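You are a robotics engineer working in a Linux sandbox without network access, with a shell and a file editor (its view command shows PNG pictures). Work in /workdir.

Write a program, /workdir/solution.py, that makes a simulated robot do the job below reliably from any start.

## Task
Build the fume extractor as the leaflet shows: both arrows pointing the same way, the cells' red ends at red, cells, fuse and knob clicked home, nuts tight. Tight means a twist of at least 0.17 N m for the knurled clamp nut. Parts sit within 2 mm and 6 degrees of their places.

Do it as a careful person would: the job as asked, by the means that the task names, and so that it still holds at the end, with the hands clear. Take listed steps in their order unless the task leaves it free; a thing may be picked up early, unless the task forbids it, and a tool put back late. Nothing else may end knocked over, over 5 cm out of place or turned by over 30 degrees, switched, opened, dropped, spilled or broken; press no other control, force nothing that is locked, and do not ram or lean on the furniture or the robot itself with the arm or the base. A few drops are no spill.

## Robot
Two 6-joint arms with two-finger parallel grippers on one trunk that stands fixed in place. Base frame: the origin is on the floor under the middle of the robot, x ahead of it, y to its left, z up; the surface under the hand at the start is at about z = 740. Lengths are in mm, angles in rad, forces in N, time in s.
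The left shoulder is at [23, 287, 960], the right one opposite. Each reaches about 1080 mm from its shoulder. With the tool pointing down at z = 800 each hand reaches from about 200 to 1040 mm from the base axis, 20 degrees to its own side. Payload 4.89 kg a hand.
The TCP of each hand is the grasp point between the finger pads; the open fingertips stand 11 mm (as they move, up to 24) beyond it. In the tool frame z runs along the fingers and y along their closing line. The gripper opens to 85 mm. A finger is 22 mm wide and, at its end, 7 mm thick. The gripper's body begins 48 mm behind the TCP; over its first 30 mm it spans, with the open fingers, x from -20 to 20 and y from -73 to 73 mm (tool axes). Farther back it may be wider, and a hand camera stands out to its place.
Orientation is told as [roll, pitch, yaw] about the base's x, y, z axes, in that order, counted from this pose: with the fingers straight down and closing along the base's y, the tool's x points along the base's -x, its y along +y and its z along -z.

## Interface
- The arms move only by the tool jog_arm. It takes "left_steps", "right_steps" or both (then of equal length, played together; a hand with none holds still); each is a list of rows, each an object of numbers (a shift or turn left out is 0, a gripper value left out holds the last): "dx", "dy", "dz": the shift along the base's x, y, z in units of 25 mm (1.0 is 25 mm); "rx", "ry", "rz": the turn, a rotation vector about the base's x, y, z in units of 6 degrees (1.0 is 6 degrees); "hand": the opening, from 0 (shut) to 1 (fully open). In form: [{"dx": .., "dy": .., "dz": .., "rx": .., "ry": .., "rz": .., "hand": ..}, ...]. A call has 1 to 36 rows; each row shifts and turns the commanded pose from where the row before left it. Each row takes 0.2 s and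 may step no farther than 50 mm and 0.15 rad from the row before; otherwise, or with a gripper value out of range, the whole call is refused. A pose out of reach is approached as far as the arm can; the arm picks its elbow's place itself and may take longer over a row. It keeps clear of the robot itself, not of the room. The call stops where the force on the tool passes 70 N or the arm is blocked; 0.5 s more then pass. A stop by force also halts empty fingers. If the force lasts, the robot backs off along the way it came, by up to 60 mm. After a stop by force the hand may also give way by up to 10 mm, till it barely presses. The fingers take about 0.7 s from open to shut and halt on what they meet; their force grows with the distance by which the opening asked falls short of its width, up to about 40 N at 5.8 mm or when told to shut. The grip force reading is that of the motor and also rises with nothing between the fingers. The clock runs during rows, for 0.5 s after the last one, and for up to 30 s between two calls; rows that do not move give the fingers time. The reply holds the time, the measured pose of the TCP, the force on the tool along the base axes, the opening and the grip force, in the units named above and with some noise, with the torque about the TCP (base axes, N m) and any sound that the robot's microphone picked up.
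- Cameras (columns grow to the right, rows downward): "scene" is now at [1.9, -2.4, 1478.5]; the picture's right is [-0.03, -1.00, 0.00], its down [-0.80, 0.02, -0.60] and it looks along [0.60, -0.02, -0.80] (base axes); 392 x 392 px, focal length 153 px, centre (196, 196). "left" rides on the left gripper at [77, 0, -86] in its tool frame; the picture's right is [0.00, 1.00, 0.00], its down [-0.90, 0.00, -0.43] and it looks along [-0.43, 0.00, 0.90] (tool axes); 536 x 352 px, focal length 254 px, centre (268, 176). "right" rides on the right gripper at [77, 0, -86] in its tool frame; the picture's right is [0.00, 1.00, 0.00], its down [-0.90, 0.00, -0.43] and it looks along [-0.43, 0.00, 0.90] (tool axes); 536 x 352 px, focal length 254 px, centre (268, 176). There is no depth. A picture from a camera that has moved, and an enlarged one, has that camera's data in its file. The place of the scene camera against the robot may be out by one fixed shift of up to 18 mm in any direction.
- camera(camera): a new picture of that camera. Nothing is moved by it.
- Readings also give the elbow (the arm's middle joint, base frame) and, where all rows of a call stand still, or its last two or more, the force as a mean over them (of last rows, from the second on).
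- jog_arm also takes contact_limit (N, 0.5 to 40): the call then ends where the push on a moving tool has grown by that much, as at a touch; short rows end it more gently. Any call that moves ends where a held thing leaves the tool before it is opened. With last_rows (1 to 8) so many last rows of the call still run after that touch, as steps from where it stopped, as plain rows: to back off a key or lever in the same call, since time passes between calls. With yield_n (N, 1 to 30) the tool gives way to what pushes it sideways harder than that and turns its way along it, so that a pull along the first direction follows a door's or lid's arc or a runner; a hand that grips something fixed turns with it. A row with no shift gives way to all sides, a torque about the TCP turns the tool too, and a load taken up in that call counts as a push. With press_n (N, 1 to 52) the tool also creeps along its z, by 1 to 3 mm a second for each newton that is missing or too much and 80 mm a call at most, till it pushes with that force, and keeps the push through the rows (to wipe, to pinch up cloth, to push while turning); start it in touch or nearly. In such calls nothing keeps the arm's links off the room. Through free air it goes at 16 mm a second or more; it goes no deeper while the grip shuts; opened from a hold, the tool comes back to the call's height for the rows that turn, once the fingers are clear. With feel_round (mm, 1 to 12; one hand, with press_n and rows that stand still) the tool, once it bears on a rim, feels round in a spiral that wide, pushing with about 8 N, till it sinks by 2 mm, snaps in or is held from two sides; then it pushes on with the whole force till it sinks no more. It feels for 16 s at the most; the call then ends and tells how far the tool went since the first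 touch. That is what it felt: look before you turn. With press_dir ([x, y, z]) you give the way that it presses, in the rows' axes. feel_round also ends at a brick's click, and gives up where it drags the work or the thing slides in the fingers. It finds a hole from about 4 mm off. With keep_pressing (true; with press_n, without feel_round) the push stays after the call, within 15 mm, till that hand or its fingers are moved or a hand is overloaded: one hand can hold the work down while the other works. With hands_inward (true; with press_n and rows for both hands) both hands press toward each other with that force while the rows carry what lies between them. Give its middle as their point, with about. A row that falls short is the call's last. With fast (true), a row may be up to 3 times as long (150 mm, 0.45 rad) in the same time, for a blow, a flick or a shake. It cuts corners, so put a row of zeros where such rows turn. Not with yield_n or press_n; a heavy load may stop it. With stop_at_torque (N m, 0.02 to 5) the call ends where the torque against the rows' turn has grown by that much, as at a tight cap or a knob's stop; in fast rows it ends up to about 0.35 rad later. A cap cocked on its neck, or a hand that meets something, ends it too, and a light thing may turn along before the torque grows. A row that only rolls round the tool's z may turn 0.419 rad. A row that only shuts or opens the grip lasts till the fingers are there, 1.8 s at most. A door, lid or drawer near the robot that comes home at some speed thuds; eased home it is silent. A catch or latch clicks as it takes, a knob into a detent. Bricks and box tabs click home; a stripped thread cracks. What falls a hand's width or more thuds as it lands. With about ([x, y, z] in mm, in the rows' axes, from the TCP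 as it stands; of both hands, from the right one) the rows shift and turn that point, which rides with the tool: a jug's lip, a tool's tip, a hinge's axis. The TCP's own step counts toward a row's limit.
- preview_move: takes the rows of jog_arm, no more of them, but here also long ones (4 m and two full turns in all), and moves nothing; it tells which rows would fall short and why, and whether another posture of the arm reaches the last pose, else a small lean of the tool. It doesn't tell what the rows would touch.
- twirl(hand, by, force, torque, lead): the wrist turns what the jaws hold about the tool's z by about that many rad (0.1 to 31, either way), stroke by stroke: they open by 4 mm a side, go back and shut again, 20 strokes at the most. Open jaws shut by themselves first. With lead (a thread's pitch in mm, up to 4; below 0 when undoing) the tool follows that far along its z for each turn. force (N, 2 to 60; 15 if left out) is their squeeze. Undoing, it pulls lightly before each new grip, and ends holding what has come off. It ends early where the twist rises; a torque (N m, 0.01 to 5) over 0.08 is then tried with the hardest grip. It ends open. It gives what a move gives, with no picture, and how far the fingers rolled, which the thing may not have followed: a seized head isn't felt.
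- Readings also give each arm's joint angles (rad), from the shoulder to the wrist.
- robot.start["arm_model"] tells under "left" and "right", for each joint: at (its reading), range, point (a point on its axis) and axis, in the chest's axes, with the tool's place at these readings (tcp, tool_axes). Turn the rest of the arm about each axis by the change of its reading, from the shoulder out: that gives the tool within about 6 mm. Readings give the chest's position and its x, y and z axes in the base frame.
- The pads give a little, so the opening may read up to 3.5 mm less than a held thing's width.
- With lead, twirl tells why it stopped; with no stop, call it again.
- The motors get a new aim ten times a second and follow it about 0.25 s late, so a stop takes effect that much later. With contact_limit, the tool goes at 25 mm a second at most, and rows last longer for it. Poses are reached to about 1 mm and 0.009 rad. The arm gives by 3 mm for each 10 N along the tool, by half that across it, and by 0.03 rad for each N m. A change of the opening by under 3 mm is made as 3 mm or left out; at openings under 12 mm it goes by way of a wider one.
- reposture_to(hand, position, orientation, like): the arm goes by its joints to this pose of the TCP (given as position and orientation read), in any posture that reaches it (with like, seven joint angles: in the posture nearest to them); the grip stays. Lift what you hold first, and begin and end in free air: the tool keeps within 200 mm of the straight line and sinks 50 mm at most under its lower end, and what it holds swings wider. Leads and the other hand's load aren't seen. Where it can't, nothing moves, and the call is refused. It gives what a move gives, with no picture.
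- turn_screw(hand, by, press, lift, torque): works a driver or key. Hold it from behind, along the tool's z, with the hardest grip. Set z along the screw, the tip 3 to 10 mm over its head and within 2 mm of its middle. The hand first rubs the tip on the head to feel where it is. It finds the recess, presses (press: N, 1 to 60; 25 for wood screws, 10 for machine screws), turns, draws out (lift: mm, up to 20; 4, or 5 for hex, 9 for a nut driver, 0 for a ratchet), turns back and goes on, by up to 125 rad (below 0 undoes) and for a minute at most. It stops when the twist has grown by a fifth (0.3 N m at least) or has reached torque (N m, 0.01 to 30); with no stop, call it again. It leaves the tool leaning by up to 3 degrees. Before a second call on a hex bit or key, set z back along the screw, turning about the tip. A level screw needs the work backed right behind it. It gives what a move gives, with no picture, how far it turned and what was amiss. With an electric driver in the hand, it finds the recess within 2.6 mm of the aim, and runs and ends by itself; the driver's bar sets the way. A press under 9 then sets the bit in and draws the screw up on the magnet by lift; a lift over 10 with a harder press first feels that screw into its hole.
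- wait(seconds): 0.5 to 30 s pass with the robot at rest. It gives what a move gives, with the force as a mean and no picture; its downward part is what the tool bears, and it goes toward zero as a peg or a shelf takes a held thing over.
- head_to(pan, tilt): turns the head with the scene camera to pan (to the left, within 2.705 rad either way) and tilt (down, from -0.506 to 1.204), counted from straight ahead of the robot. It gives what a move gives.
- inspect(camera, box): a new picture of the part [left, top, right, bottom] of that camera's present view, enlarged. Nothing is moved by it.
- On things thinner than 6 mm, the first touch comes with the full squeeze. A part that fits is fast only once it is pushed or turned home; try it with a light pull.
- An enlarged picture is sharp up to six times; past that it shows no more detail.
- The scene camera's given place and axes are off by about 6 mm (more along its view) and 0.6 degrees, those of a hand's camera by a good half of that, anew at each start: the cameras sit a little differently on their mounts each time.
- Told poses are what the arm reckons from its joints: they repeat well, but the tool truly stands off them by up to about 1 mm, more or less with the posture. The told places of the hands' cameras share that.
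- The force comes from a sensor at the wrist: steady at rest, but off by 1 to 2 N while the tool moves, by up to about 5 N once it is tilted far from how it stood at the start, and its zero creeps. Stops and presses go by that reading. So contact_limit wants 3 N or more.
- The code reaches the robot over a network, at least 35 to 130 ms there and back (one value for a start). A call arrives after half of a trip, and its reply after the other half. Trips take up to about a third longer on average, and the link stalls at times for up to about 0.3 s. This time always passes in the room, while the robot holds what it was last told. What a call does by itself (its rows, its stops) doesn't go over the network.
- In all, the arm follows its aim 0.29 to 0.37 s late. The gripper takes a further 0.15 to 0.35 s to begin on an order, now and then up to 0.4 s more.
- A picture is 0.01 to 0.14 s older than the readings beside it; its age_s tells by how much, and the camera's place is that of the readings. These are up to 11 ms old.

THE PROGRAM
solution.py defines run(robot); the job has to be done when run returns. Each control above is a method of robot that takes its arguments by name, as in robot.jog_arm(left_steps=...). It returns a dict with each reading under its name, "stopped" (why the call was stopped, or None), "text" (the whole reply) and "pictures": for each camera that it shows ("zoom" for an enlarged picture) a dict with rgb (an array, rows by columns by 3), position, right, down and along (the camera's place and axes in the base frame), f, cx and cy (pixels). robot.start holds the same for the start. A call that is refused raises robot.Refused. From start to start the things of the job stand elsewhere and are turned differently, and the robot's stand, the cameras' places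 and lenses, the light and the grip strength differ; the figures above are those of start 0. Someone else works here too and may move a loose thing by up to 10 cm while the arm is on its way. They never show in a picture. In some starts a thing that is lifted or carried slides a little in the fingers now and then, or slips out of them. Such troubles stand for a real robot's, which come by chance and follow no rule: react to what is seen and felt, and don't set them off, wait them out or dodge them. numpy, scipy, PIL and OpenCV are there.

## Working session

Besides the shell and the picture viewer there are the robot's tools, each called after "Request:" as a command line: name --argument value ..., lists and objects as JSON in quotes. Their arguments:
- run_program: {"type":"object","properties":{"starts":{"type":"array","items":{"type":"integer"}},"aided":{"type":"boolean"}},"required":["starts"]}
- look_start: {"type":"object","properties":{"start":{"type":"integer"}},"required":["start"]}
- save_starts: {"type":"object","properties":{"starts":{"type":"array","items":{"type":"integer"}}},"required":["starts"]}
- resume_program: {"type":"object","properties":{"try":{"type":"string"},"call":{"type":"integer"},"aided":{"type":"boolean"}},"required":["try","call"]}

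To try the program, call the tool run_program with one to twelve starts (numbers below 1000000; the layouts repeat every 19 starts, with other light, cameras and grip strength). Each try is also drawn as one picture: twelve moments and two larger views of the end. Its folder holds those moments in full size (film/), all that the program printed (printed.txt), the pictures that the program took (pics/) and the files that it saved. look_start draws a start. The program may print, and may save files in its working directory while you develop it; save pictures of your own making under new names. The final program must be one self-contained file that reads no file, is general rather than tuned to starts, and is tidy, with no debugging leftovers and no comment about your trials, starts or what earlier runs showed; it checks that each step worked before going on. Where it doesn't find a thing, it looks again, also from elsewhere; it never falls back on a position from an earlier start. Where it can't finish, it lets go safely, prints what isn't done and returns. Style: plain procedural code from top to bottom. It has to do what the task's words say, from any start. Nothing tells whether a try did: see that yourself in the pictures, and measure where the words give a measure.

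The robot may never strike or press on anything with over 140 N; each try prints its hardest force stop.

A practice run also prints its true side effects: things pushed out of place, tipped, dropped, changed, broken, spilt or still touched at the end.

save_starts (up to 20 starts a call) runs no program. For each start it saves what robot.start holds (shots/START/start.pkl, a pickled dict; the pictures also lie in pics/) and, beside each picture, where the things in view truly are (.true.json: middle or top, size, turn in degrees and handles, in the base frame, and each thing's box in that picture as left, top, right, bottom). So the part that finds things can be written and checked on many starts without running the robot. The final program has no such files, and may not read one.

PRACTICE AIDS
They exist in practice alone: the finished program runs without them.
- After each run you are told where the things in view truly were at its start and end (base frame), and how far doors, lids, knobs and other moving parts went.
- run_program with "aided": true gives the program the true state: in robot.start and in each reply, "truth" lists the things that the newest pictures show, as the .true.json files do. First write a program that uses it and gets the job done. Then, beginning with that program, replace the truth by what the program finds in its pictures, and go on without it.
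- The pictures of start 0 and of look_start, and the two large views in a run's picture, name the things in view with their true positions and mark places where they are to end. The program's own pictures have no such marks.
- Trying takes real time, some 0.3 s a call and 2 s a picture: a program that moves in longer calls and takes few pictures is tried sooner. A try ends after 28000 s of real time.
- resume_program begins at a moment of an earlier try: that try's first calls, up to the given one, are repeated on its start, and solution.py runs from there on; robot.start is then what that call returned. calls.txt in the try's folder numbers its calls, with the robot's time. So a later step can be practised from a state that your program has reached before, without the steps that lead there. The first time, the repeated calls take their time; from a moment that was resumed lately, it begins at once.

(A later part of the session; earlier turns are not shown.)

```bash
cd /workdir; wc -l src/*.py; cat build.py; cat devtail.py; cat src/a_geom.py src/ba_parts.py src/bb_kinds.py
```

```text
  162 src/a_geom.py
   92 src/ba_parts.py
  129 src/bb_kinds.py
  112 src/ca_fit.py
  118 src/cb_find.py
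  109 src/d_arm.py
  232 src/e_room.py
  204 src/f_start.py
  179 src/g_plan.py
  193 src/h_jobs.py
 1530 total
"""build.py [experiment.py] : joins src into solution.py, with the development tail and an experiment if one is named"""
import sys, glob
s=''.join(open(f).read() for f in sorted(glob.glob('/workdir/src/*.py')))
if len(sys.argv)>1:
    s+=open('/workdir/devtail.py').read()
    for f in sys.argv[1:]: s+='\n'+open(f).read()
open('/workdir/solution.py','w').write(s); compile(s,'solution.py','exec'); print(s.count('\n'),'lines')

# ======== development tail (not part of the final program)
import json as _json, os as _os, time as _time, pickle as _pickle, glob as _glob
from PIL import Image as _Image
np.set_printoptions(suppress=True, precision=2, linewidth=220)
_log = open('log.txt', 'w'); _N = SimpleNamespace(calls=0, pics=0, t0=_time.time())
def log(*a):
    print(f"[{S.now['time']:6.1f} c{_N.calls}]", *a, file=_log, flush=True)
def say(*a):
    log(*a); print(*a)
def d6(T): return difference(T) * [1, 1, 1, 57.3, 57.3, 57.3]
def brief(h, o):
    extra = [l for l in o['text'].split('\n') if l and not l.startswith(('left_', 'right_', 'time', 'chest', 'head', 'truth'))]
    p = carry(inv(S.housing), tool(h)[:3, 3]) if getattr(S, 'housing', None) is not None else 0
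    extra = [l.split('; the commanded')[0] for l in extra if 'joints allow' not in l]
    return f"{h[0]} p={np.round(p,1)} o={np.degrees(o[h+'_orientation']).round(1)} F={o[h+'_contact_force']} M={o[h+'_ft_torque']} w={o[h+'_opening']} g={o[h+'_grip_force']} {' | '.join(extra)}"
_call = call
def call(name, **a):
    o = _call(name, **a); _N.calls += 1
    if 'left_position' in o:
        h = a.get('hand') or ('left' if 'left_steps' in a else 'right' if 'right_steps' in a else S.working or 'left')
        opts = {k: (np.round(v, 2).tolist() if k == 'press_dir' else v) for k, v in a.items() if not k.endswith('steps') and k != 'hand'}
        log('  ', name, len(a.get(h + '_steps', [])), opts or '', brief(h, o))
    return o
def overlay(view, items, others=(), s=1.5):
    im = cv2.resize(np.ascontiguousarray(view.rgb).astype(np.uint8), None, fx=s, fy=s, interpolation=cv2.INTER_CUBIC)
    for k, (m, T) in enumerate(items):
        for u in project(view, carry(T, m.points[edges_in_view(m, T, view, others)])):
            cv2.circle(im, (int((u[0] * s - 0.5) * 16), int((u[1] * s - 0.5) * 16)), 12, [(0, 255, 0), (0, 255, 255), (255, 0, 255)][k % 3], -1, cv2.LINE_AA, 4)
    return im
def show(tag, views, items, others=()):
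    _N.pics += 1
    name = f"o{_N.pics:03d}_{tag.replace(' ', '_')}.jpg"
    if views: _Image.fromarray(np.hstack([overlay(v, items, others) for v in views[:3]])).save(name, quality=88)
    return name

def layout(): return int(_os.getcwd().split('start')[-1].split('_')[0])
KINDS={'fan':FAN,'dust':DUST,'pleated':PLEATED,'carbon':CARBON,'guard':GUARD,'cell':CELL,'fuse':FUSE,'knob':KNOB,'cover':COVER,'nut':NUT}
_settle=settle
def settle(kind,T,views,others,*a,**k):
    r=_settle(kind,T,views,others,*a,**k)
    if not getattr(_N,'quiet',0): log('settle',kind.name,f'w {r.worth:.2f} sup {r.support:.2f} col {r.colour:.2f} n {r.count} moved',d6(inv(T)@r.T),show(kind.name,views,[(kind.model,r.T)],others))
    return r
_rec=recognise
def recognise(kind,poses,views,others,*a,**k):
    _N.quiet=1; t=_time.time(); r=_rec(kind,poses,views,others,*a,**k); _N.quiet=0
    log('recognise',kind.name,len(views),f'w {r.worth:.2f} sup {r.support:.2f} col {r.colour:.2f} n {r.count} at',carry(inv(S.board)@r.T,kind.middle),'up',r.T[2,:3],f'{_time.time()-t:.1f}s',show('r_'+kind.name,views,[(kind.model,r.T)],others)); return r
_hs=housing_in
def housing_in(v,*a):
    r=_hs(v,*a); log('housing',v.camera,round(r.support,2),d6(inv(S.housing)@r.T)); return r
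_bp=best_plan
def best_plan(part,goals,*a,**k):
    t=_time.time(); p=_bp(part,goals,*a,**k)
    log('plan',part.kind.name,f'{_time.time()-t:.1f}s',p and f'cost {p.cost:.1f} {p.hand} hold {[w is p.way for w in part.kind.holds].index(True)} take {p.take.cost:.1f} short {p.take.short} wide {p.take.wide}'); return p
_ch=check_hold
def check_hold():
    G=S.held.G; r=_ch(); log('hold',r,'change in tool',d6(inv(S.held.G)@G)); return r
_mf=misfit
def _trace(name,arg=lambda *a:'',loud=lambda r:False):
    f=globals()[name]
    def g(*a,**k):
        log('>>',name,arg(*a)); r=f(*a,**k); log('<<',name,r)
        if loud(r): _N.notes.append(f"{name}({arg(*a)})")
        return r
    globals()[name]=g
_N.notes=[]; _pn=lambda p,*a:p.kind.name; _bad=lambda r:r is False; _any=lambda r:True
_trace('survey',lambda k:k.name,_any); _trace('study',_pn,_bad); _trace('take',_pn,_bad); _trace('put_in',_pn,_bad); _trace('put_down',_pn,_any); _trace('turn_over',_pn,_any)
_trace('fasten',_pn,_any); _trace('line_up'); _trace('sink'); _trace('press'); _trace('screw_down')
_bi=build_in
def build_in(job):
    log('=======',job.name); before=[id(p) for p in S.parts if p.built]; r=_bi(job)
    new=[p for p in S.parts if p.built and id(p) not in before]
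    log('======= done',job.name,r,new and np.round(_mf(new[0],job),2))
    _pickle.dump(dict(S={k:v for k,v in vars(S).items() if k not in('robot','parts')},parts=[{**vars(p),'kind':[n for n,k in KINDS.items() if k is p.kind][0],'failed':[]} for p in S.parts],MOUNT=MOUNT,start={k:v for k,v in S.robot.start.items()},calls=_N.calls),open(f'state{[j is job for j in STEPS].index(True)+1}.pkl','wb'))
    return r
_run=run
def run(robot):
    try: _run(robot)
    finally: print('t',round(S.now['time']),'real',round(_time.time()-_N.t0),'notes',' '.join(_N.notes))
import functools
import itertools
from types import SimpleNamespace

import cv2
import numpy as np
from scipy.optimize import least_squares
from scipy.spatial import ConvexHull
from scipy.spatial.transform import Rotation

X, Y, Z = np.eye(3)
TABLE = 740.0
S = SimpleNamespace()  # the robot, its last readings, and what is known of the scene
MOUNT = {}  # for each camera, how it truly sits against its told pose


# ---------------------------------------------------------------- poses (4 x 4, mm)

def frame(p=(0, 0, 0), R=None):
    T = np.eye(4)
    T[:3, 3] = p
    if R is not None:
        T[:3, :3] = R
    return T


def turn(axis, degrees):
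    """A pose that turns about an axis through the origin."""
    return frame(R=Rotation.from_rotvec(unit(axis) * np.radians(degrees)).as_matrix())


def shift(x=0.0, y=0.0, z=0.0):
    return frame((x, y, z))


def nudge(step):
    """The pose for three shifts and a rotation vector."""
    return frame(step[:3], Rotation.from_rotvec(step[3:]).as_matrix())


def difference(T):
    """The three shifts and the rotation vector of a pose."""
    return np.r_[T[:3, 3], Rotation.from_matrix(T[:3, :3]).as_rotvec()]


def inv(T):
    return frame(-T[:3, :3].T @ T[:3, 3], T[:3, :3].T)


def carry(T, points):
    return np.asarray(points, float) @ T[:3, :3].T + T[:3, 3]


def unit(v):
    v = np.asarray(v, float)
    return v / np.maximum(np.linalg.norm(v, axis=-1, keepdims=True), 1e-9)


def angle(a, b):
    return np.degrees(np.arccos(np.clip(unit(a) @ unit(b), -1, 1)))


def axes(p, y, z):
    """The pose at p with this z axis, its y axis as near to y as can be."""
    z = unit(z)
    x = unit(np.cross(y, z))
    return frame(p, np.stack([x, np.cross(z, x), z], 1))


# ---------------------------------------------------------------- shapes

def box(x0, x1, y0, y1, z0, z1):
    return np.array(list(itertools.product((x0, x1), (y0, y1), (z0, z1))), float)


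def ring(radius, z, x=0.0, y=0.0, sides=32):
    a = np.arange(sides) * 2 * np.pi / sides
    return np.stack([x + radius * np.cos(a), y + radius * np.sin(a), np.full(sides, float(z))], 1)


def rod(radius, z0, z1, x=0.0, y=0.0, sides=32):
    return np.r_[ring(radius, z0, x, y, sides), ring(radius, z1, x, y, sides)]


def oblong(x0, x1, y0, y1, z):
    return np.array([(x0, y0, z), (x1, y0, z), (x1, y1, z), (x0, y1, z)], float)


def shape(solids, marks=(), spacing=1.5, plain=()):
    """A model from convex solids and flat marks (outline, normal), with points along its edges.
    The plain solids only hide things: their edges are not looked for."""
    edges, planes = [], []
    for count, corners in enumerate(list(solids) + list(plain)):
        hull = ConvexHull(corners)
        planes.append(np.unique(hull.equations.round(6), axis=0))
        normals = hull.equations[:, :3]
        for i, neighbours in enumerate(hull.neighbors if count < len(solids) else ()):
            for k, j in enumerate(neighbours):
                bend = normals[i] @ normals[j]
                if j > i and bend < 0.99999:
                    a, b = corners[np.delete(hull.simplices[i], k)]
                    edges.append((a, b, normals[i], normals[j], bend < 0.75))
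    for outline, normal in marks:
        edges += [(a, b, normal, normal, True) for a, b in zip(outline, np.roll(outline, -1, 0))]
    rows = []
    for a, b, n1, n2, sharp in edges:
        n = max(1, int(np.linalg.norm(b - a) / spacing))
        rows += [np.r_[a + (b - a) * (k + 0.5) / n, unit(b - a), n1, n2, sharp] for k in range(n)]
    rows = np.array(rows).reshape(-1, 13)
    corners = list(solids) + list(plain)
    middles = np.array([c.mean(0) for c in corners])
    return SimpleNamespace(corners=corners, planes=planes, middles=middles, points=rows[:, :3], along=rows[:, 3:6],
                           radii=np.array([np.linalg.norm(c - m, axis=1).max() for c, m in zip(corners, middles)]),
                           n1=rows[:, 6:9], n2=rows[:, 9:12], sharp=rows[:, 12] > 0, hull=np.vstack(corners))


def hidden(model, T, points, eye, margin=-0.15):
    """Which points the model at pose T hides from the eye."""
    local, eye = carry(inv(T), points), carry(inv(T), eye)
    out = np.zeros(len(points), bool)
    middle = local.mean(0)
    share = np.clip((model.middles - middle) @ (eye - middle) / np.sum((eye - middle) ** 2), 0, 1)
    apart = np.linalg.norm(model.middles - middle - share[:, None] * (eye - middle), axis=1) - model.radii - margin
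    for k in np.flatnonzero(apart < np.linalg.norm(local - middle, axis=1).max()):
        planes = model.planes[k]
        start = local @ planes[:, :3].T + planes[:, 3] - margin
        end = planes[:, :3] @ eye + planes[:, 3] - margin
        near = np.flatnonzero(~((start > 0) & (end > 0)).any(1) & ~out)
        start = start[near]
        cross = start / np.where(np.abs(start - end) < 1e-9, 1e-9, start - end)
        out[near] = np.where(start > 0, cross, 0).max(1) < np.where(end > 0, cross, 1).min(1)
    return out


def skin(solid, count=120):
    """Points spread over a convex solid's surface, with their normals."""
    hull = ConvexHull(solid)
    a, b, c = np.moveaxis(solid[hull.simplices], 1, 0)
    area = np.cumsum(np.linalg.norm(np.cross(b - a, c - a), axis=1))
    k = np.arange(count) + 0.5
    face = np.searchsorted(area, k / count * area[-1])
    u, v = np.sqrt(k * 0.7549 % 1)[:, None], (k * 0.5698 % 1)[:, None]
    return a[face] * (1 - u) + b[face] * u * (1 - v) + c[face] * u * v, hull.equations[face, :3]


def block(x, y, half_x, half_y, height):
    return box(x - half_x, x + half_x, y - half_y, y + half_y, 0, height)


def rounded(half_x, half_y, radius, z0, z1):
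    return np.array([(sx * (half_x - radius + radius * np.cos(a)), sy * (half_y - radius + radius * np.sin(a)), z)
                     for sx in (-1, 1) for sy in (-1, 1) for a in np.radians([0, 22.5, 45, 67.5, 90]) for z in (z0, z1)])


def along_y(points):
    """The same shape with its y and z changed over."""
    return np.asarray(points, float)[:, [0, 2, 1]]


def arrow(tail, neck, point, shaft, head, z):
    return np.array([(shaft, tail, z), (shaft, neck, z), (head, neck, z), (0, point, z),
                     (-head, neck, z), (-shaft, neck, z), (-shaft, tail, z)], float)


# ---------------------------------------------------------------- the housing and its board
# Housing axes: the origin lies on the board under its middle, x runs from the cells to the duct, the air goes to -y.

DUCT_X, DUCT_TOP, FLOOR, BOARD = 32.0, 64.75, 4.0, 10.0
SLOTS = [(-63.4, 3), (-35.6, 25), (-4.4, 10), (21.4, 14), (45.1, 6), (63.4, 3)]
STUDS = [(-7.4, -57.9), (71.4, 57.9)]
HOLDERS = [(-28.0, 36.0), (-61.0, 36.0)]
SHAFT, SOCKET = (-50.0, -58.0), (-50.0, -28.0)
RACK = [(-124, 10), (-80, 3), (-30, 25), (22, 6), (66, 3), (112, 14)]
RACK_Y = 160.0


def housing_model():
    solids = [box(-79.7, 80, -77.7, 77.7, 0, FLOOR), box(-75.5, -24.3, -75.5, -12.4, FLOOR, 23.6),
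              box(-4.6, 4.6, -12, 12, 23.6, 32) + (*SOCKET, 0), np.r_[rod(3, 23.6, 34.5, *SHAFT, 16), ring(2.3, 35.3, *SHAFT, 16)]]
    ends = [-71.25] + [y + side * (thick / 2 + 0.33) for y, thick in SLOTS for side in (-1, 1)] + [71.25]
    for side in (-1, 1):
        rib, wall, outside = DUCT_X + side * np.array([26.4, 30.4, 34.45])
        solids.append(box(wall, outside, -71.25, 71.25, FLOOR, DUCT_TOP))
        solids += [np.r_[box(rib, wall, a, b, FLOOR, 61.5), oblong(rib, wall, a + 1.6, b - 1.6, 64.55)]
                   for a, b in zip(ends[::2], ends[1::2])]
    for x, y in STUDS:
        solids += [rod(7, FLOOR, DUCT_TOP + 0.2, x, y), rod(2.45, DUCT_TOP, 72.2, x, y, 16)]
    marks = [(carry(shift(-2.45, 0, 45.3) @ turn(Y, -90), arrow(22, -4.2, -22.3, 4.2, 11.5, 0)), -X)]
    marks += [(oblong(-0.55, 0.55, y - 2.7, y + 2.7, 32) + (*SOCKET, 0), Z) for y in (-4.6, 4.6)]
    for x, y in HOLDERS:
        for side in (-1, 1):
            solids.append(box(x - 10.7, x + 10.7, y + side * 33.35, y + side * 36.85, FLOOR, 22.85))
            solids += [box(x + side * 9.8, x + side * 12.4, y + at - 2.85, y + at + 2.85, FLOOR, 17.6) for at in (-24, 24)]
        marks += [(oblong(x - 3.3, x + 3.3, 21.45, 23.15, FLOOR), Z), (oblong(x - 0.85, x + 0.85, 19, 25.6, FLOOR), Z)]
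    return shape(solids, marks, spacing=2.0)


def board_model():
    """The board with its rack, cradles, rests and stops."""
    solids = [box(-152, 148, -220, 220, -BOARD, 0), block(-124, -40, 6, 13, 8)]
    for side in (-1, 1):
        solids += [block(x + side * (thick / 2 + 2.6), RACK_Y, 1.9, 21.8, 13) for x, thick in RACK]
        solids.append(block(66 + side * 36, -160, 4, 30, 8))
        for other in (-1, 1):
            solids += [block(x + other * 11.1, -160 + side * 24, 1.45, 3, 13) for x in (-78, -38)]
            solids += [block(side * 83.6, other * 51, 3, 10, 6), block(side * 52, other * 81.5, 10, 3, 6)]
        solids += [block(x, -160 + side * 24, 9.7, 3, 3.5) for x in (-78, -38)]
    return shape([], plain=solids)


HOUSING, FIXTURES = housing_model(), board_model()
RAISED = shape([], plain=FIXTURES.corners[1:])
LEAFLET = shape([], plain=[np.r_[oblong(160, 400, -270, 270, -BOARD), oblong(340, 400, -270, 270, 270)]])


# ---------------------------------------------------------------- the gripper, in the tool's axes

FULL_OPENING, PAD_HALF = 85.0, 11.0
CAMERA = axes((76.6, 0, -86.2), (-0.9028, 0, -0.43), (-0.43, 0, 0.9028))


def fingertip(opening):
    """How far the fingertips stand beyond the TCP."""
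    return np.sqrt(57.5 ** 2 - (opening / 2 - 5.7) ** 2) - 33.15


def both_sides(solids):
    return [solid * (1, side, 1) for solid in solids for side in (-1, 1)]


def crust(solids, spacing):
    """Points all over the solids' faces and edges."""
    faces = [skin(solid, int(ConvexHull(solid).area / (1.5 * spacing) ** 2))[0] for solid in solids]
    return np.vstack([*solids, *faces, shape(solids, spacing=spacing).points])


@functools.cache
def gripper(opening):
    """The hand at an opening: its pads as a camera sees them, what of it blocks the view, and points that must stay clear."""
    y, z = opening / 2, fingertip(opening)
    outline = [(x, z - 37.3) for x in (-PAD_HALF, PAD_HALF)]
    outline += [(side * (6 + 5 * np.cos(a)), z - 5 + 5 * np.sin(a)) for side in (-1, 1) for a in np.radians([0, 30, 60, 90])]
    pads = [np.array([(u, y + depth, v) for u, v in outline for depth in layer]) for layer in ((0, 1.55), (1.55, 6.6))]
    elbow = 62 + 0.14 * opening
    fingers = [box(-PAD_HALF, PAD_HALF, y, y + 7, z - 37.5, z),
               np.r_[oblong(-7, 7, y + 6, y + 13, z - 6.5), box(-8, 8, y + 3, y + 32, z - 56, z - 44)]]
    links = [np.r_[box(-15, 15, y + 1, y + 14, z - 50, z - 37), box(-20, 20, 8, 21, -82, -66)],
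             np.r_[box(-13, 13, y + 20, y + 33, z - 56, z - 44), box(-17, 17, 40, elbow, -86, -60)]]
    body = [np.r_[oblong(-20, 20, -22, 22, -48), box(-20, 20, -42, 42, -101, -76)], rod(39, -165, -101, sides=16),
            box(-58, -32, -18, 18, -120, -82), box(36, 70, -8, 8, -126, -100),
            np.array([(u, side * 15, v) for u, v in ((63, -94), (87, -82), (99, -105), (77, -115)) for side in (-1, 1)], float)]
    return SimpleNamespace(pads=shape(both_sides(pads), spacing=1.0), blind=shape([], plain=both_sides(fingers + links) + body[:1]),
                           fingers=crust(both_sides(fingers), 2.0), body=crust(both_sides(links) + body, 6.0),
                           whole=shape([], plain=both_sides(fingers + links) + body))


# ---------------------------------------------------------------- the loose parts, each in the axes it has when built in

def spins(axis, count):
    return [turn(axis, 360 * k / count) for k in range(count)]


def upright(up):
    """The turn that brings this axis of a part to the top."""
    return inv(axes((0, 0, 0), X if abs(up[1]) > 0.9 else Y, up))


def patch(points, normal):
    return np.asarray(points, float), np.tile(normal, (len(points), 1))


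def hold(tip, closing, approach, width, cost=0.0, give=2):
    """A way to hold a part, with either finger on either side. G is the tool's pose in the part's axes.
    tip: where the middle of the fingers' ends comes. give: how much higher they may take it."""
    return [SimpleNamespace(G=axes(tip, side * closing, approach) @ shift(z=-fingertip(width)), width=width, cost=cost,
                            give=give, low=False) for side in (1, -1)]


def leaning(corner, closing, up, toward, degrees, width, cost, low=False):
    """A hold for turning a part over: the hand leans from up toward another axis, its pads' lowest corner at corner.
    low: the corner must come as near to the ground as it can."""
    s, c = np.sin(np.radians(degrees)), np.cos(np.radians(degrees))
    holds = hold(corner + PAD_HALF * (s * up - c * toward), closing, -c * up - s * toward, width, cost)
    for way in holds:
        way.low = low
    return holds


def rolling(ground, up, radius, degrees, cost):
    """A leaning hold that stays clear of the ground both while a round part stands on this end and while it lies."""
    corner = (ground + 1.3 * up) * Z + (2 * PAD_HALF * np.cos(np.radians(degrees)) - radius + 1.3) * Y
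    return leaning(corner, X, up * Z, Y, degrees, 2 * radius, cost)


def kind(name, model, paint, alike, ups, holds, round_about=None, thick=None):
    """paint: colours with the spots that show them. alike: the turns that leave the part as it was.
    ups: the axes that may point up while it lies. round_about: the axis of a round part. thick: that of a plate."""
    middle = (model.hull.min(0) + model.hull.max(0)) / 2
    size = np.ptp(model.hull, axis=0).max()
    rests, turns = [], np.array(alike)[:, :3, :3]
    for up, yaw in itertools.product(ups, range(0, 360, 10 if size > 50 else 15)):
        rest = turn(Z, yaw) @ upright(up)
        if all(np.einsum("ij,kij->k", other[:3, :3].T @ rest[:3, :3], turns).max() < 2.99 for other in rests):
            rests.append(rest)
    return SimpleNamespace(name=name, model=model, paint=paint, alike=alike, ups=ups, rests=rests, holds=holds,
                           round_about=round_about, thick=thick, middle=middle, size=size, crust=crust(model.corners, 4.0))


def plate_kind(name, thick, colour, inner):
    body = box(-30, 30, -thick / 2, thick / 2, -30, 30)
    marks = [(along_y(outline) + side * thick / 2 * Y, side * Y) for outline in inner for side in (-1, 1)]
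    points, normals = skin(body, 500)
    rim = np.abs(points[:, [0, 2]]).max(1) > 26.5
    holds = hold(15 * Z, Y, -Z, thick, give=10)
    for degrees in (40, 50):
        holds += leaning(25 * Z + (1 - thick / 2) * Y, X, Y, Z, degrees, 60, 40, low=thick < 8)
    return kind(name, shape([body], marks), [(colour, points[rim], normals[rim])],
                [a @ b for a in spins(Y, 4) for b in spins(Z, 2)], [Z, Y], holds, thick=thick)


def fan_kind():
    body = along_y(rounded(30, 30, 2.3, -12.5, 12.5))
    marks = [(carry(side, arrow(10.6, -1.95, -10.8, 1.8, 5.55, 30)), side[:3, 2]) for side in spins(Y, 4)]
    marks += [(along_y(ring(radius, side * 12.5)), side * Y) for radius, side in ((27.85, 1), (27.85, -1), (11, -1))]
    paint = [("black", *skin(body)), ("white", *patch(along_y(ring(6, -12.5, sides=8)), -Y)),
             ("black", *patch(along_y(ring(6, 12.5, sides=8)), Y))]
    for side in spins(Y, 4):
        head = np.array([(-3, -3.6, 30), (3, -3.6, 30), (0, -6, 30)])
        paint += [("white", *patch(carry(side, head), side[:3, 2])),
                  ("black", *patch(carry(side, head[:2] * (1.3, -1, 1)), side[:3, 2]))]
    holds = hold(17 * Z, Y, -Z, 25, give=4)
    for side, degrees in itertools.product((-1, 1), (35, 45, 55)):
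        holds += leaning(14 * Z - side * 7 * Y, X, side * Y, Z, degrees, 60, 10)
    return kind("fan", shape([body], marks), paint, spins(Y, 4), [Z, Y, -Y], holds)


def cell_kind():
    red, purple = along_y(rod(9.25, -31.85, -22.3)), along_y(rod(9.25, -22.3, 31.85))
    model = shape([red, purple], [(along_y(ring(6.85, 31.85)), Y)], 1.2, plain=[along_y(rod(3.9, -33.2, -31.85, sides=8))])
    holds = [way for along in (0, -5, 5) for way in hold(along * Y - 4.5 * Z, X, -Z, 18.5, abs(along), give=1)]
    return kind("cell", model, [("purple", *skin(purple)), ("red", *skin(red))], spins(Y, 72), [Z], holds, Y)


def fuse_kind():
    body = box(-2.3, 2.3, -9.4, 9.4, 6.5, 18.5)
    blades = [box(-0.33, 0.33, y - 2.6, y + 2.6, 0, 6.5) for y in (-4.6, 4.6)]
    holds = hold(9 * Z, X, -Z, 5) + hold((-1.3, 0, 12.5), Y, -X, 19, 30)
    for degrees in (30, 38, 45):
        holds += leaning(np.array([-1.3, 0, 16.5]), Y, X, Z, degrees, 19, degrees / 3, low=True)
    return kind("fuse", shape([body] + blades, spacing=0.7), [("yellow", *skin(body))], spins(Z, 2), [X, Z], holds)


def knob_kind():
    body = np.r_[rod(9.8, 0, 15.3), ring(9.3, 15.8)]
    paint = [("red", *skin(body)), ("red", *patch(ring(1.5, 15.8, sides=6), Z)), ("hole", *patch(ring(1.5, 0, sides=6), -Z))]
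    holds = hold(4 * Z, X, -Z, 20, give=4)
    for ground, up, degrees in ((0, 1, 60), (0, 1, 45), (15.8, -1, 60), (15.8, -1, 45)):
        holds += rolling(ground, up, 10, degrees, 10)
    return kind("knob", shape([body], [(ring(3.15, 0, sides=16), -Z)], 0.8), paint, spins(Z, 24), [Z, X, -Z], holds, Z)


def nut_kind():
    body, hub = carry(turn(Z, 15), rod(12, 6, 16, sides=12)), rod(6.5, 0, 6)
    marks = [(ring(2.8, 0, sides=16), -Z), (ring(2.8, 16, sides=16), Z)]
    holds = hold(6 * Z, X, -Z, 23.2, give=3) + rolling(0, 1, 11.6, 45, 10) + rolling(0, 1, 11.6, 55, 10)
    holds += rolling(16, -1, 11.6, 60, 10) + rolling(16, -1, 11.6, 54, 16)
    return kind("nut", shape([body, hub], marks, 0.8), [("black", *skin(body)), ("black", *skin(hub))],
                spins(Z, 12), [Z, X, -Z], holds, Z)


def cover_kind():
    plate, handle = rounded(47.45, 71.45, 5, 0, 4), box(-6, 6, -19.8, 19.8, 4, 25.6)
    marks = [(ring(2.9, 4, side * 39.45, side * 57.9, 16), Z) for side in (-1, 1)]
    return kind("cover", shape([plate, handle], marks, 2.0), [("grey", *skin(plate))], spins(Z, 2), [Z],
                hold(8 * Z, X, -Z, 12, give=4) + hold(8 * Z, Y, -Z, 40, 5, give=4))


FRAME = [oblong(-26, 26, -26, 26, 0)]
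FAN, CELL, FUSE, KNOB, NUT, COVER = fan_kind(), cell_kind(), fuse_kind(), knob_kind(), nut_kind(), cover_kind()
DUST = plate_kind("dust filter", 6, "blue", FRAME)
PLEATED = plate_kind("pleated filter", 14, "pale", FRAME)
CARBON = plate_kind("carbon filter", 10, "green", FRAME)
GUARD = plate_kind("wire guard", 3, "plain", [ring(radius, 0) for radius in (27, 20.7, 14.1)])
```

```bash
cd /workdir; cat src/ca_fit.py src/cb_find.py
```

```text
# ---------------------------------------------------------------- fitting models to pictures

def eye_of(view):
    """The true pose of the camera that took the view."""
    return view.told @ MOUNT[view.camera]


def project(view, points):
    local = carry(inv(eye_of(view)), points)
    return local[..., :2] / np.maximum(local[..., 2:], 1.0) * view.f + view.middle


def sight(view, pixel):
    """The camera's place and the direction of the ray through a pixel."""
    eye = eye_of(view)
    flat = (np.asarray(pixel, float) - view.middle) / view.f
    return eye[:3, 3], unit(np.concatenate([flat, np.ones_like(flat[..., :1])], -1) @ eye[:3, :3].T)


def on_level(view, pixel, height):
    origin, ray = sight(view, pixel)
    return origin + ray * ((height - origin[2]) / np.minimum(ray[..., 2:], -1e-3))


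def inside(view, pixels, border=3):
    return ((pixels > border) & (pixels < np.array(view.rgb.shape[1::-1]) - border)).all(-1)


def sample(image, pixels):
    where = (pixels - 0.5).astype(np.float32)
    return cv2.remap(image, where[..., 0], where[..., 1], cv2.INTER_LINEAR, borderMode=cv2.BORDER_REPLICATE)


def unhidden(view, points, index, others):
    """Those of the indices whose points the view shows."""
    index = index[inside(view, project(view, points[index]))]
    for model, pose, margin in [(model, pose, -0.15) for model, pose in others] + view.blinds:
        if len(index):
            index = index[~hidden(model, pose, points[index], eye_of(view)[:3, 3], margin)]
    return index


def edges_in_view(model, T, view, others=(), most=10 ** 6):
    """The indices of the model's edge points that the view should show."""
    to_eye = unit(carry(inv(T), eye_of(view)[:3, 3]) - model.points)
    a, b = (model.n1 * to_eye).sum(1), (model.n2 * to_eye).sum(1)
    shown = (a * b < 0) | (model.sharp & (np.minimum(a, b) > 0))
    index = np.flatnonzero(shown & (np.abs((model.along * to_eye).sum(1)) < 0.96))
    return unhidden(view, carry(T, model.points), index[::1 + len(index) // most], [(model, T), *others])


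def find_edges(model, T, view, index, reach):
    """Looks across each edge, up to reach mm, for a step in colour.
    Gives the picture's normals, the pixels found and how clear each step is."""
    points = carry(T, model.points[index])
    pixels = project(view, points)
    along = unit(project(view, points + 0.1 * model.along[index] @ T[:3, :3].T) - pixels)
    across = along[:, ::-1] * (-1, 1)
    per_mm = view.f / np.linalg.norm(T[:3, 3] - view.told[:3, 3])
    span = max(2.0, reach * per_mm)
    step = max(0.5, span / 14)
    offsets = np.arange(-np.ceil(span / step) - 3, np.ceil(span / step) + 3.5) * step
    line = pixels[:, None] + offsets[None, :, None] * across[:, None]
    side = max(1.0, 0.45 * per_mm)
    profile = sum(sample(view.smooth, line + k * side * along[:, None]) for k in (-1, -0.5, 0, 0.5, 1)) / 5
    slope = np.linalg.norm(profile[:, 4:] + profile[:, 3:-1] - profile[:, 1:-3] - profile[:, :-4], axis=2) / 2
    offsets = offsets[3:-3]
    before, here, after = slope[:, :-2], slope[:, 1:-1], slope[:, 2:]
    worth = np.where((here >= before) & (here > after), np.sqrt(here), 0) * np.exp(-(offsets / span) ** 2)
    best = worth.argmax(1)
    before, here, after = (s[np.arange(len(best)), best] for s in (before, here, after))
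    found = offsets[best] + step * np.clip(0.5 * (before - after) / np.minimum(before + after - 2 * here, -1e-6), -0.5, 0.5)
    clear = np.where(worth.max(1) > 0, np.clip(here / view.grain - 1, 0, 2) / 2, 0)
    return across, pixels + found[:, None] * across, clear


def edge_errors(view, points, across, found):
    """Each edge's error in mm, and the direction in which its point must move to change it."""
    eye = eye_of(view)
    local = carry(inv(eye), points)
    normal = np.c_[across, -(across * (found - view.middle)).sum(1) / view.f]
    normal = unit(normal)
    return (local * normal).sum(1), normal @ eye[:3, :3].T


def fit(model, T, views, slack, reaches=(4, 2, 1, 0.6), others=(), pivot=np.eye(4)):
    """Moves the pose T till the model's edges lie on those in the views.
    slack: how far (mm, degrees) it may be expected to move, in the axes that the pivot has in the model."""
    start = T @ pivot
    stiff = 1 / np.r_[slack[:3], np.radians(slack[3:])] ** 2
    support = 0.0
    for reach in reaches:
        shown = [(view, edges_in_view(model, T, view, others)) for view in views]
        shown = [(view, index) for view, index in shown if len(index)]
        if not shown:
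            break
        points = carry(inv(pivot), np.vstack([model.points[index] for _, index in shown]))
        for _ in range(2):
            found = [find_edges(model, T, view, index, reach) for view, index in shown]
            clear = np.concatenate([f[2] for f in found])
            for width in (1.0, 0.7, 0.5):
                parts = [edge_errors(view, carry(T, model.points[index]), f[0], f[1])
                         for (view, index), f in zip(shown, found)]
                error = np.concatenate([p[0] for p in parts])
                normal = np.vstack([p[1] for p in parts]) @ (T @ pivot)[:3, :3]
                J = np.c_[normal, np.cross(points, normal)]
                weight = clear / (1 + (error / (0.6 * width * reach)) ** 2) ** 2 / (0.6 * max(reach, 0.8)) ** 2
                pull = J.T @ (weight * error) + stiff * difference(inv(start) @ T @ pivot)
                T = T @ pivot @ nudge(-np.linalg.solve((J.T * weight) @ J + np.diag(stiff), pull)) @ inv(pivot)
        support = float(np.mean(clear * np.exp(-(error / 0.45) ** 2)))
    return SimpleNamespace(T=T, support=support, count=sum(len(index) for _, index in shown))


# ---------------------------------------------------------------- recognising a part

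COLOURS = {  # hue (degrees) with its tolerance, saturation from and to, brightness from and to (the table's is about 1)
    "red": (0, 13, 0.42, 1, 0.2, 9), "orange": (24, 10, 0.5, 1, 0.3, 9), "yellow": (50, 12, 0.45, 1, 0.35, 9),
    "green": (130, 30, 0.28, 1, 0.2, 9), "blue": (219, 14, 0.45, 1, 0.25, 9), "purple": (257, 18, 0.36, 1, 0.2, 9),
    "black": (0, 180, 0, 0.45, 0, 0.47), "grey": (0, 180, 0, 0.35, 0.28, 0.64), "white": (0, 180, 0, 0.22, 0.55, 9),
    "pale": (0, 180, 0, 0.13, 0.62, 9), "plain": (0, 180, 0, 0.3, 0.4, 9), "hole": (0, 180, 0, 1, 0, 0.48),
    "cloth": (0, 180, 0.35, 1, 0.1, 9)}


def tint(view, colour):
    """Where the view shows the colour."""
    if colour not in view.maps:
        hue, within, least, most, dark, bright = COLOURS[colour]
        h, s, v = cv2.split(cv2.cvtColor(view.smooth / 190, cv2.COLOR_RGB2HSV))
        v /= np.clip(np.percentile(v[::4, ::4], 85), 0.95, 1.4)
        found = (np.abs((h - hue + 180) % 360 - 180) <= within) & (s >= least) & (s <= most) & (v >= dark) & (v <= bright)
        view.maps[colour] = found.astype(np.float32)
    return view.maps[colour]


def edge_maps(view, width):
    """For eight directions, where an edge that faces that way lies within about width pixels."""
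    width = int(np.clip(round(width), 1, 12))
    if width not in view.maps:
        image = cv2.GaussianBlur(view.smooth, (0, 0), 0.3 + 0.15 * width)
        dx, dy = (cv2.Sobel(image, cv2.CV_32F, *order) / 8 for order in ((1, 0), (0, 1)))
        xx, yy, xy = (dx * dx).sum(2), (dy * dy).sum(2), (dx * dy).sum(2)
        strength = np.sqrt(xx + yy) * (1.5 + 0.15 * width) / view.grain
        strength = np.clip(strength - 1, 0, None) / (strength + 2)
        facing = np.arctan2(2 * xy, xx - yy)
        disc = cv2.getStructuringElement(cv2.MORPH_ELLIPSE, (width // 2 * 2 + 1,) * 2)
        maps = np.array([cv2.GaussianBlur(cv2.dilate(strength * np.clip(np.cos(facing - k * np.pi / 4), 0, 1) ** 2, disc),
                                          (0, 0), 0.5 * width) for k in range(8)], np.float32)
        view.maps[width] = maps - 0.6 * maps.mean(0)
    return view.maps[width]


def cells_of(view, points, shifts):
    """The picture's cell for each point under each shift, as a flat index."""
    eye, (rows, columns) = eye_of(view), view.rgb.shape[:2]
    local = carry(inv(eye), points).astype(np.float32).T[:, None] + (shifts @ eye[:3, :3]).astype(np.float32).T[:, :, None]
    u, v = local[:2] * (view.f / np.maximum(local[2], 1)) + view.middle[:, None, None].astype(np.float32)
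    return np.clip(v, 0, rows - 1).astype(int) * columns + np.clip(u, 0, columns - 1).astype(int)


def colour_match(paint, model, T, views, shifts, others):
    """For each shift, how well the views show the model's colours where they should."""
    total, weights = np.zeros(len(shifts)), 1e-6
    if not paint:
        return total
    points, normals = (np.vstack([p[k] for p in paint]) for k in (1, 2))
    group = np.concatenate([[k] * len(p[1]) for k, p in enumerate(paint)])
    points, normals = carry(T, points), normals @ T[:3, :3].T
    for view in views:
        facing = (unit(view.told[:3, 3] - points) * normals).sum(1)
        index = unhidden(view, points, np.flatnonzero(facing > 0.15), [(model, T), *others])
        for k in np.unique(group[index]):
            spots = index[group[index] == k][:40]
            weight = (2.0 if k == 0 else 1.0) * facing[spots].mean() * min(1.0, len(spots) / min(8, len(paint[k][1])))
            total += weight * tint(view, paint[k][0]).ravel()[cells_of(view, points[spots], shifts)].mean(1)
            weights += weight
    return total / weights


def match(model, paint, T, views, step, counts, others=(), along=np.eye(3)):
    """Tries the pose under a grid of shifts along three axes. Gives the best score with its pose."""
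    shifts = step * np.stack(np.meshgrid(*[np.arange(-n, n + 1) for n in counts]), -1).reshape(-1, 3) @ along.T
    total, seen = np.zeros(len(shifts)), 10
    for view in views:
        index = edges_in_view(model, T, view, others, most=240)
        if len(index):
            points = carry(T, model.points[index])
            run = project(view, points + 0.1 * model.along[index] @ T[:3, :3].T) - project(view, points)
            facing = np.round(np.arctan2(run[:, 0], -run[:, 1]) / (np.pi / 8)).astype(int) % 8
            maps = edge_maps(view, step * view.f / np.linalg.norm(T[:3, 3] - view.told[:3, 3]))
            total += maps.ravel()[cells_of(view, points, shifts) + facing * maps[0].size].sum(1)
            seen += len(index)
    score = total / seen
    best = np.argsort(-score)[:150]
    score = score[best] + 0.4 * colour_match(paint, model, T, views, shifts[best], others)
    return score.max(), frame(shifts[best[score.argmax()]]) @ T


def about(point, change, T):
    """The pose T turned about a point."""
    return frame(point) @ change @ frame(-np.asarray(point)) @ T


def settle(kind, T, views, others, slack=(3, 3, 3, 8, 8, 8), reaches=(2.5, 1.5, 1, 0.6), pivot=None):
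    """Fits a part from near its pose, and rates the result by edges and colours."""
    found = fit(kind.model, T, views, slack, reaches, others, frame(kind.middle) if pivot is None else pivot)
    found.colour = colour_match(kind.paint, kind.model, found.T, views, np.zeros((1, 3)), others)[0]
    found.worth = found.support * min(1.0, found.count / 60) * found.colour
    return found


def recognise(kind, poses, views, others, spread=5):
    """The best pose of the part that can be reached from these rough ones."""
    step = 1.5 + kind.size / 45
    rough = [match(kind.model, kind.paint, T, views, step, (spread, spread, 3), others) for T in poses]
    fits = []
    for score, T in sorted(rough, key=lambda r: -r[0])[:4]:
        for degrees in (9, 9, 4):
            middle = carry(T, kind.middle)
            near = [T] + [about(middle, turn(axis, side * degrees), T) for axis in (X, Y, Z) for side in (-1, 1)]
            score, T = max((match(kind.model, kind.paint, N, views, step * 0.6, (2, 2, 2), others) for N in near),
                           key=lambda r: r[0])
        fits.append(settle(kind, T, views, others))
    return max(fits, key=lambda f: f.worth)


def lying_at(kind, place):
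    """The poses in which the part might lie with its middle over a place on a surface."""
    poses = [rest @ frame(-kind.middle) for rest in kind.rests]
    return [frame(place - Z * carry(T, kind.model.hull)[:, 2].min()) @ T for T in poses]
```

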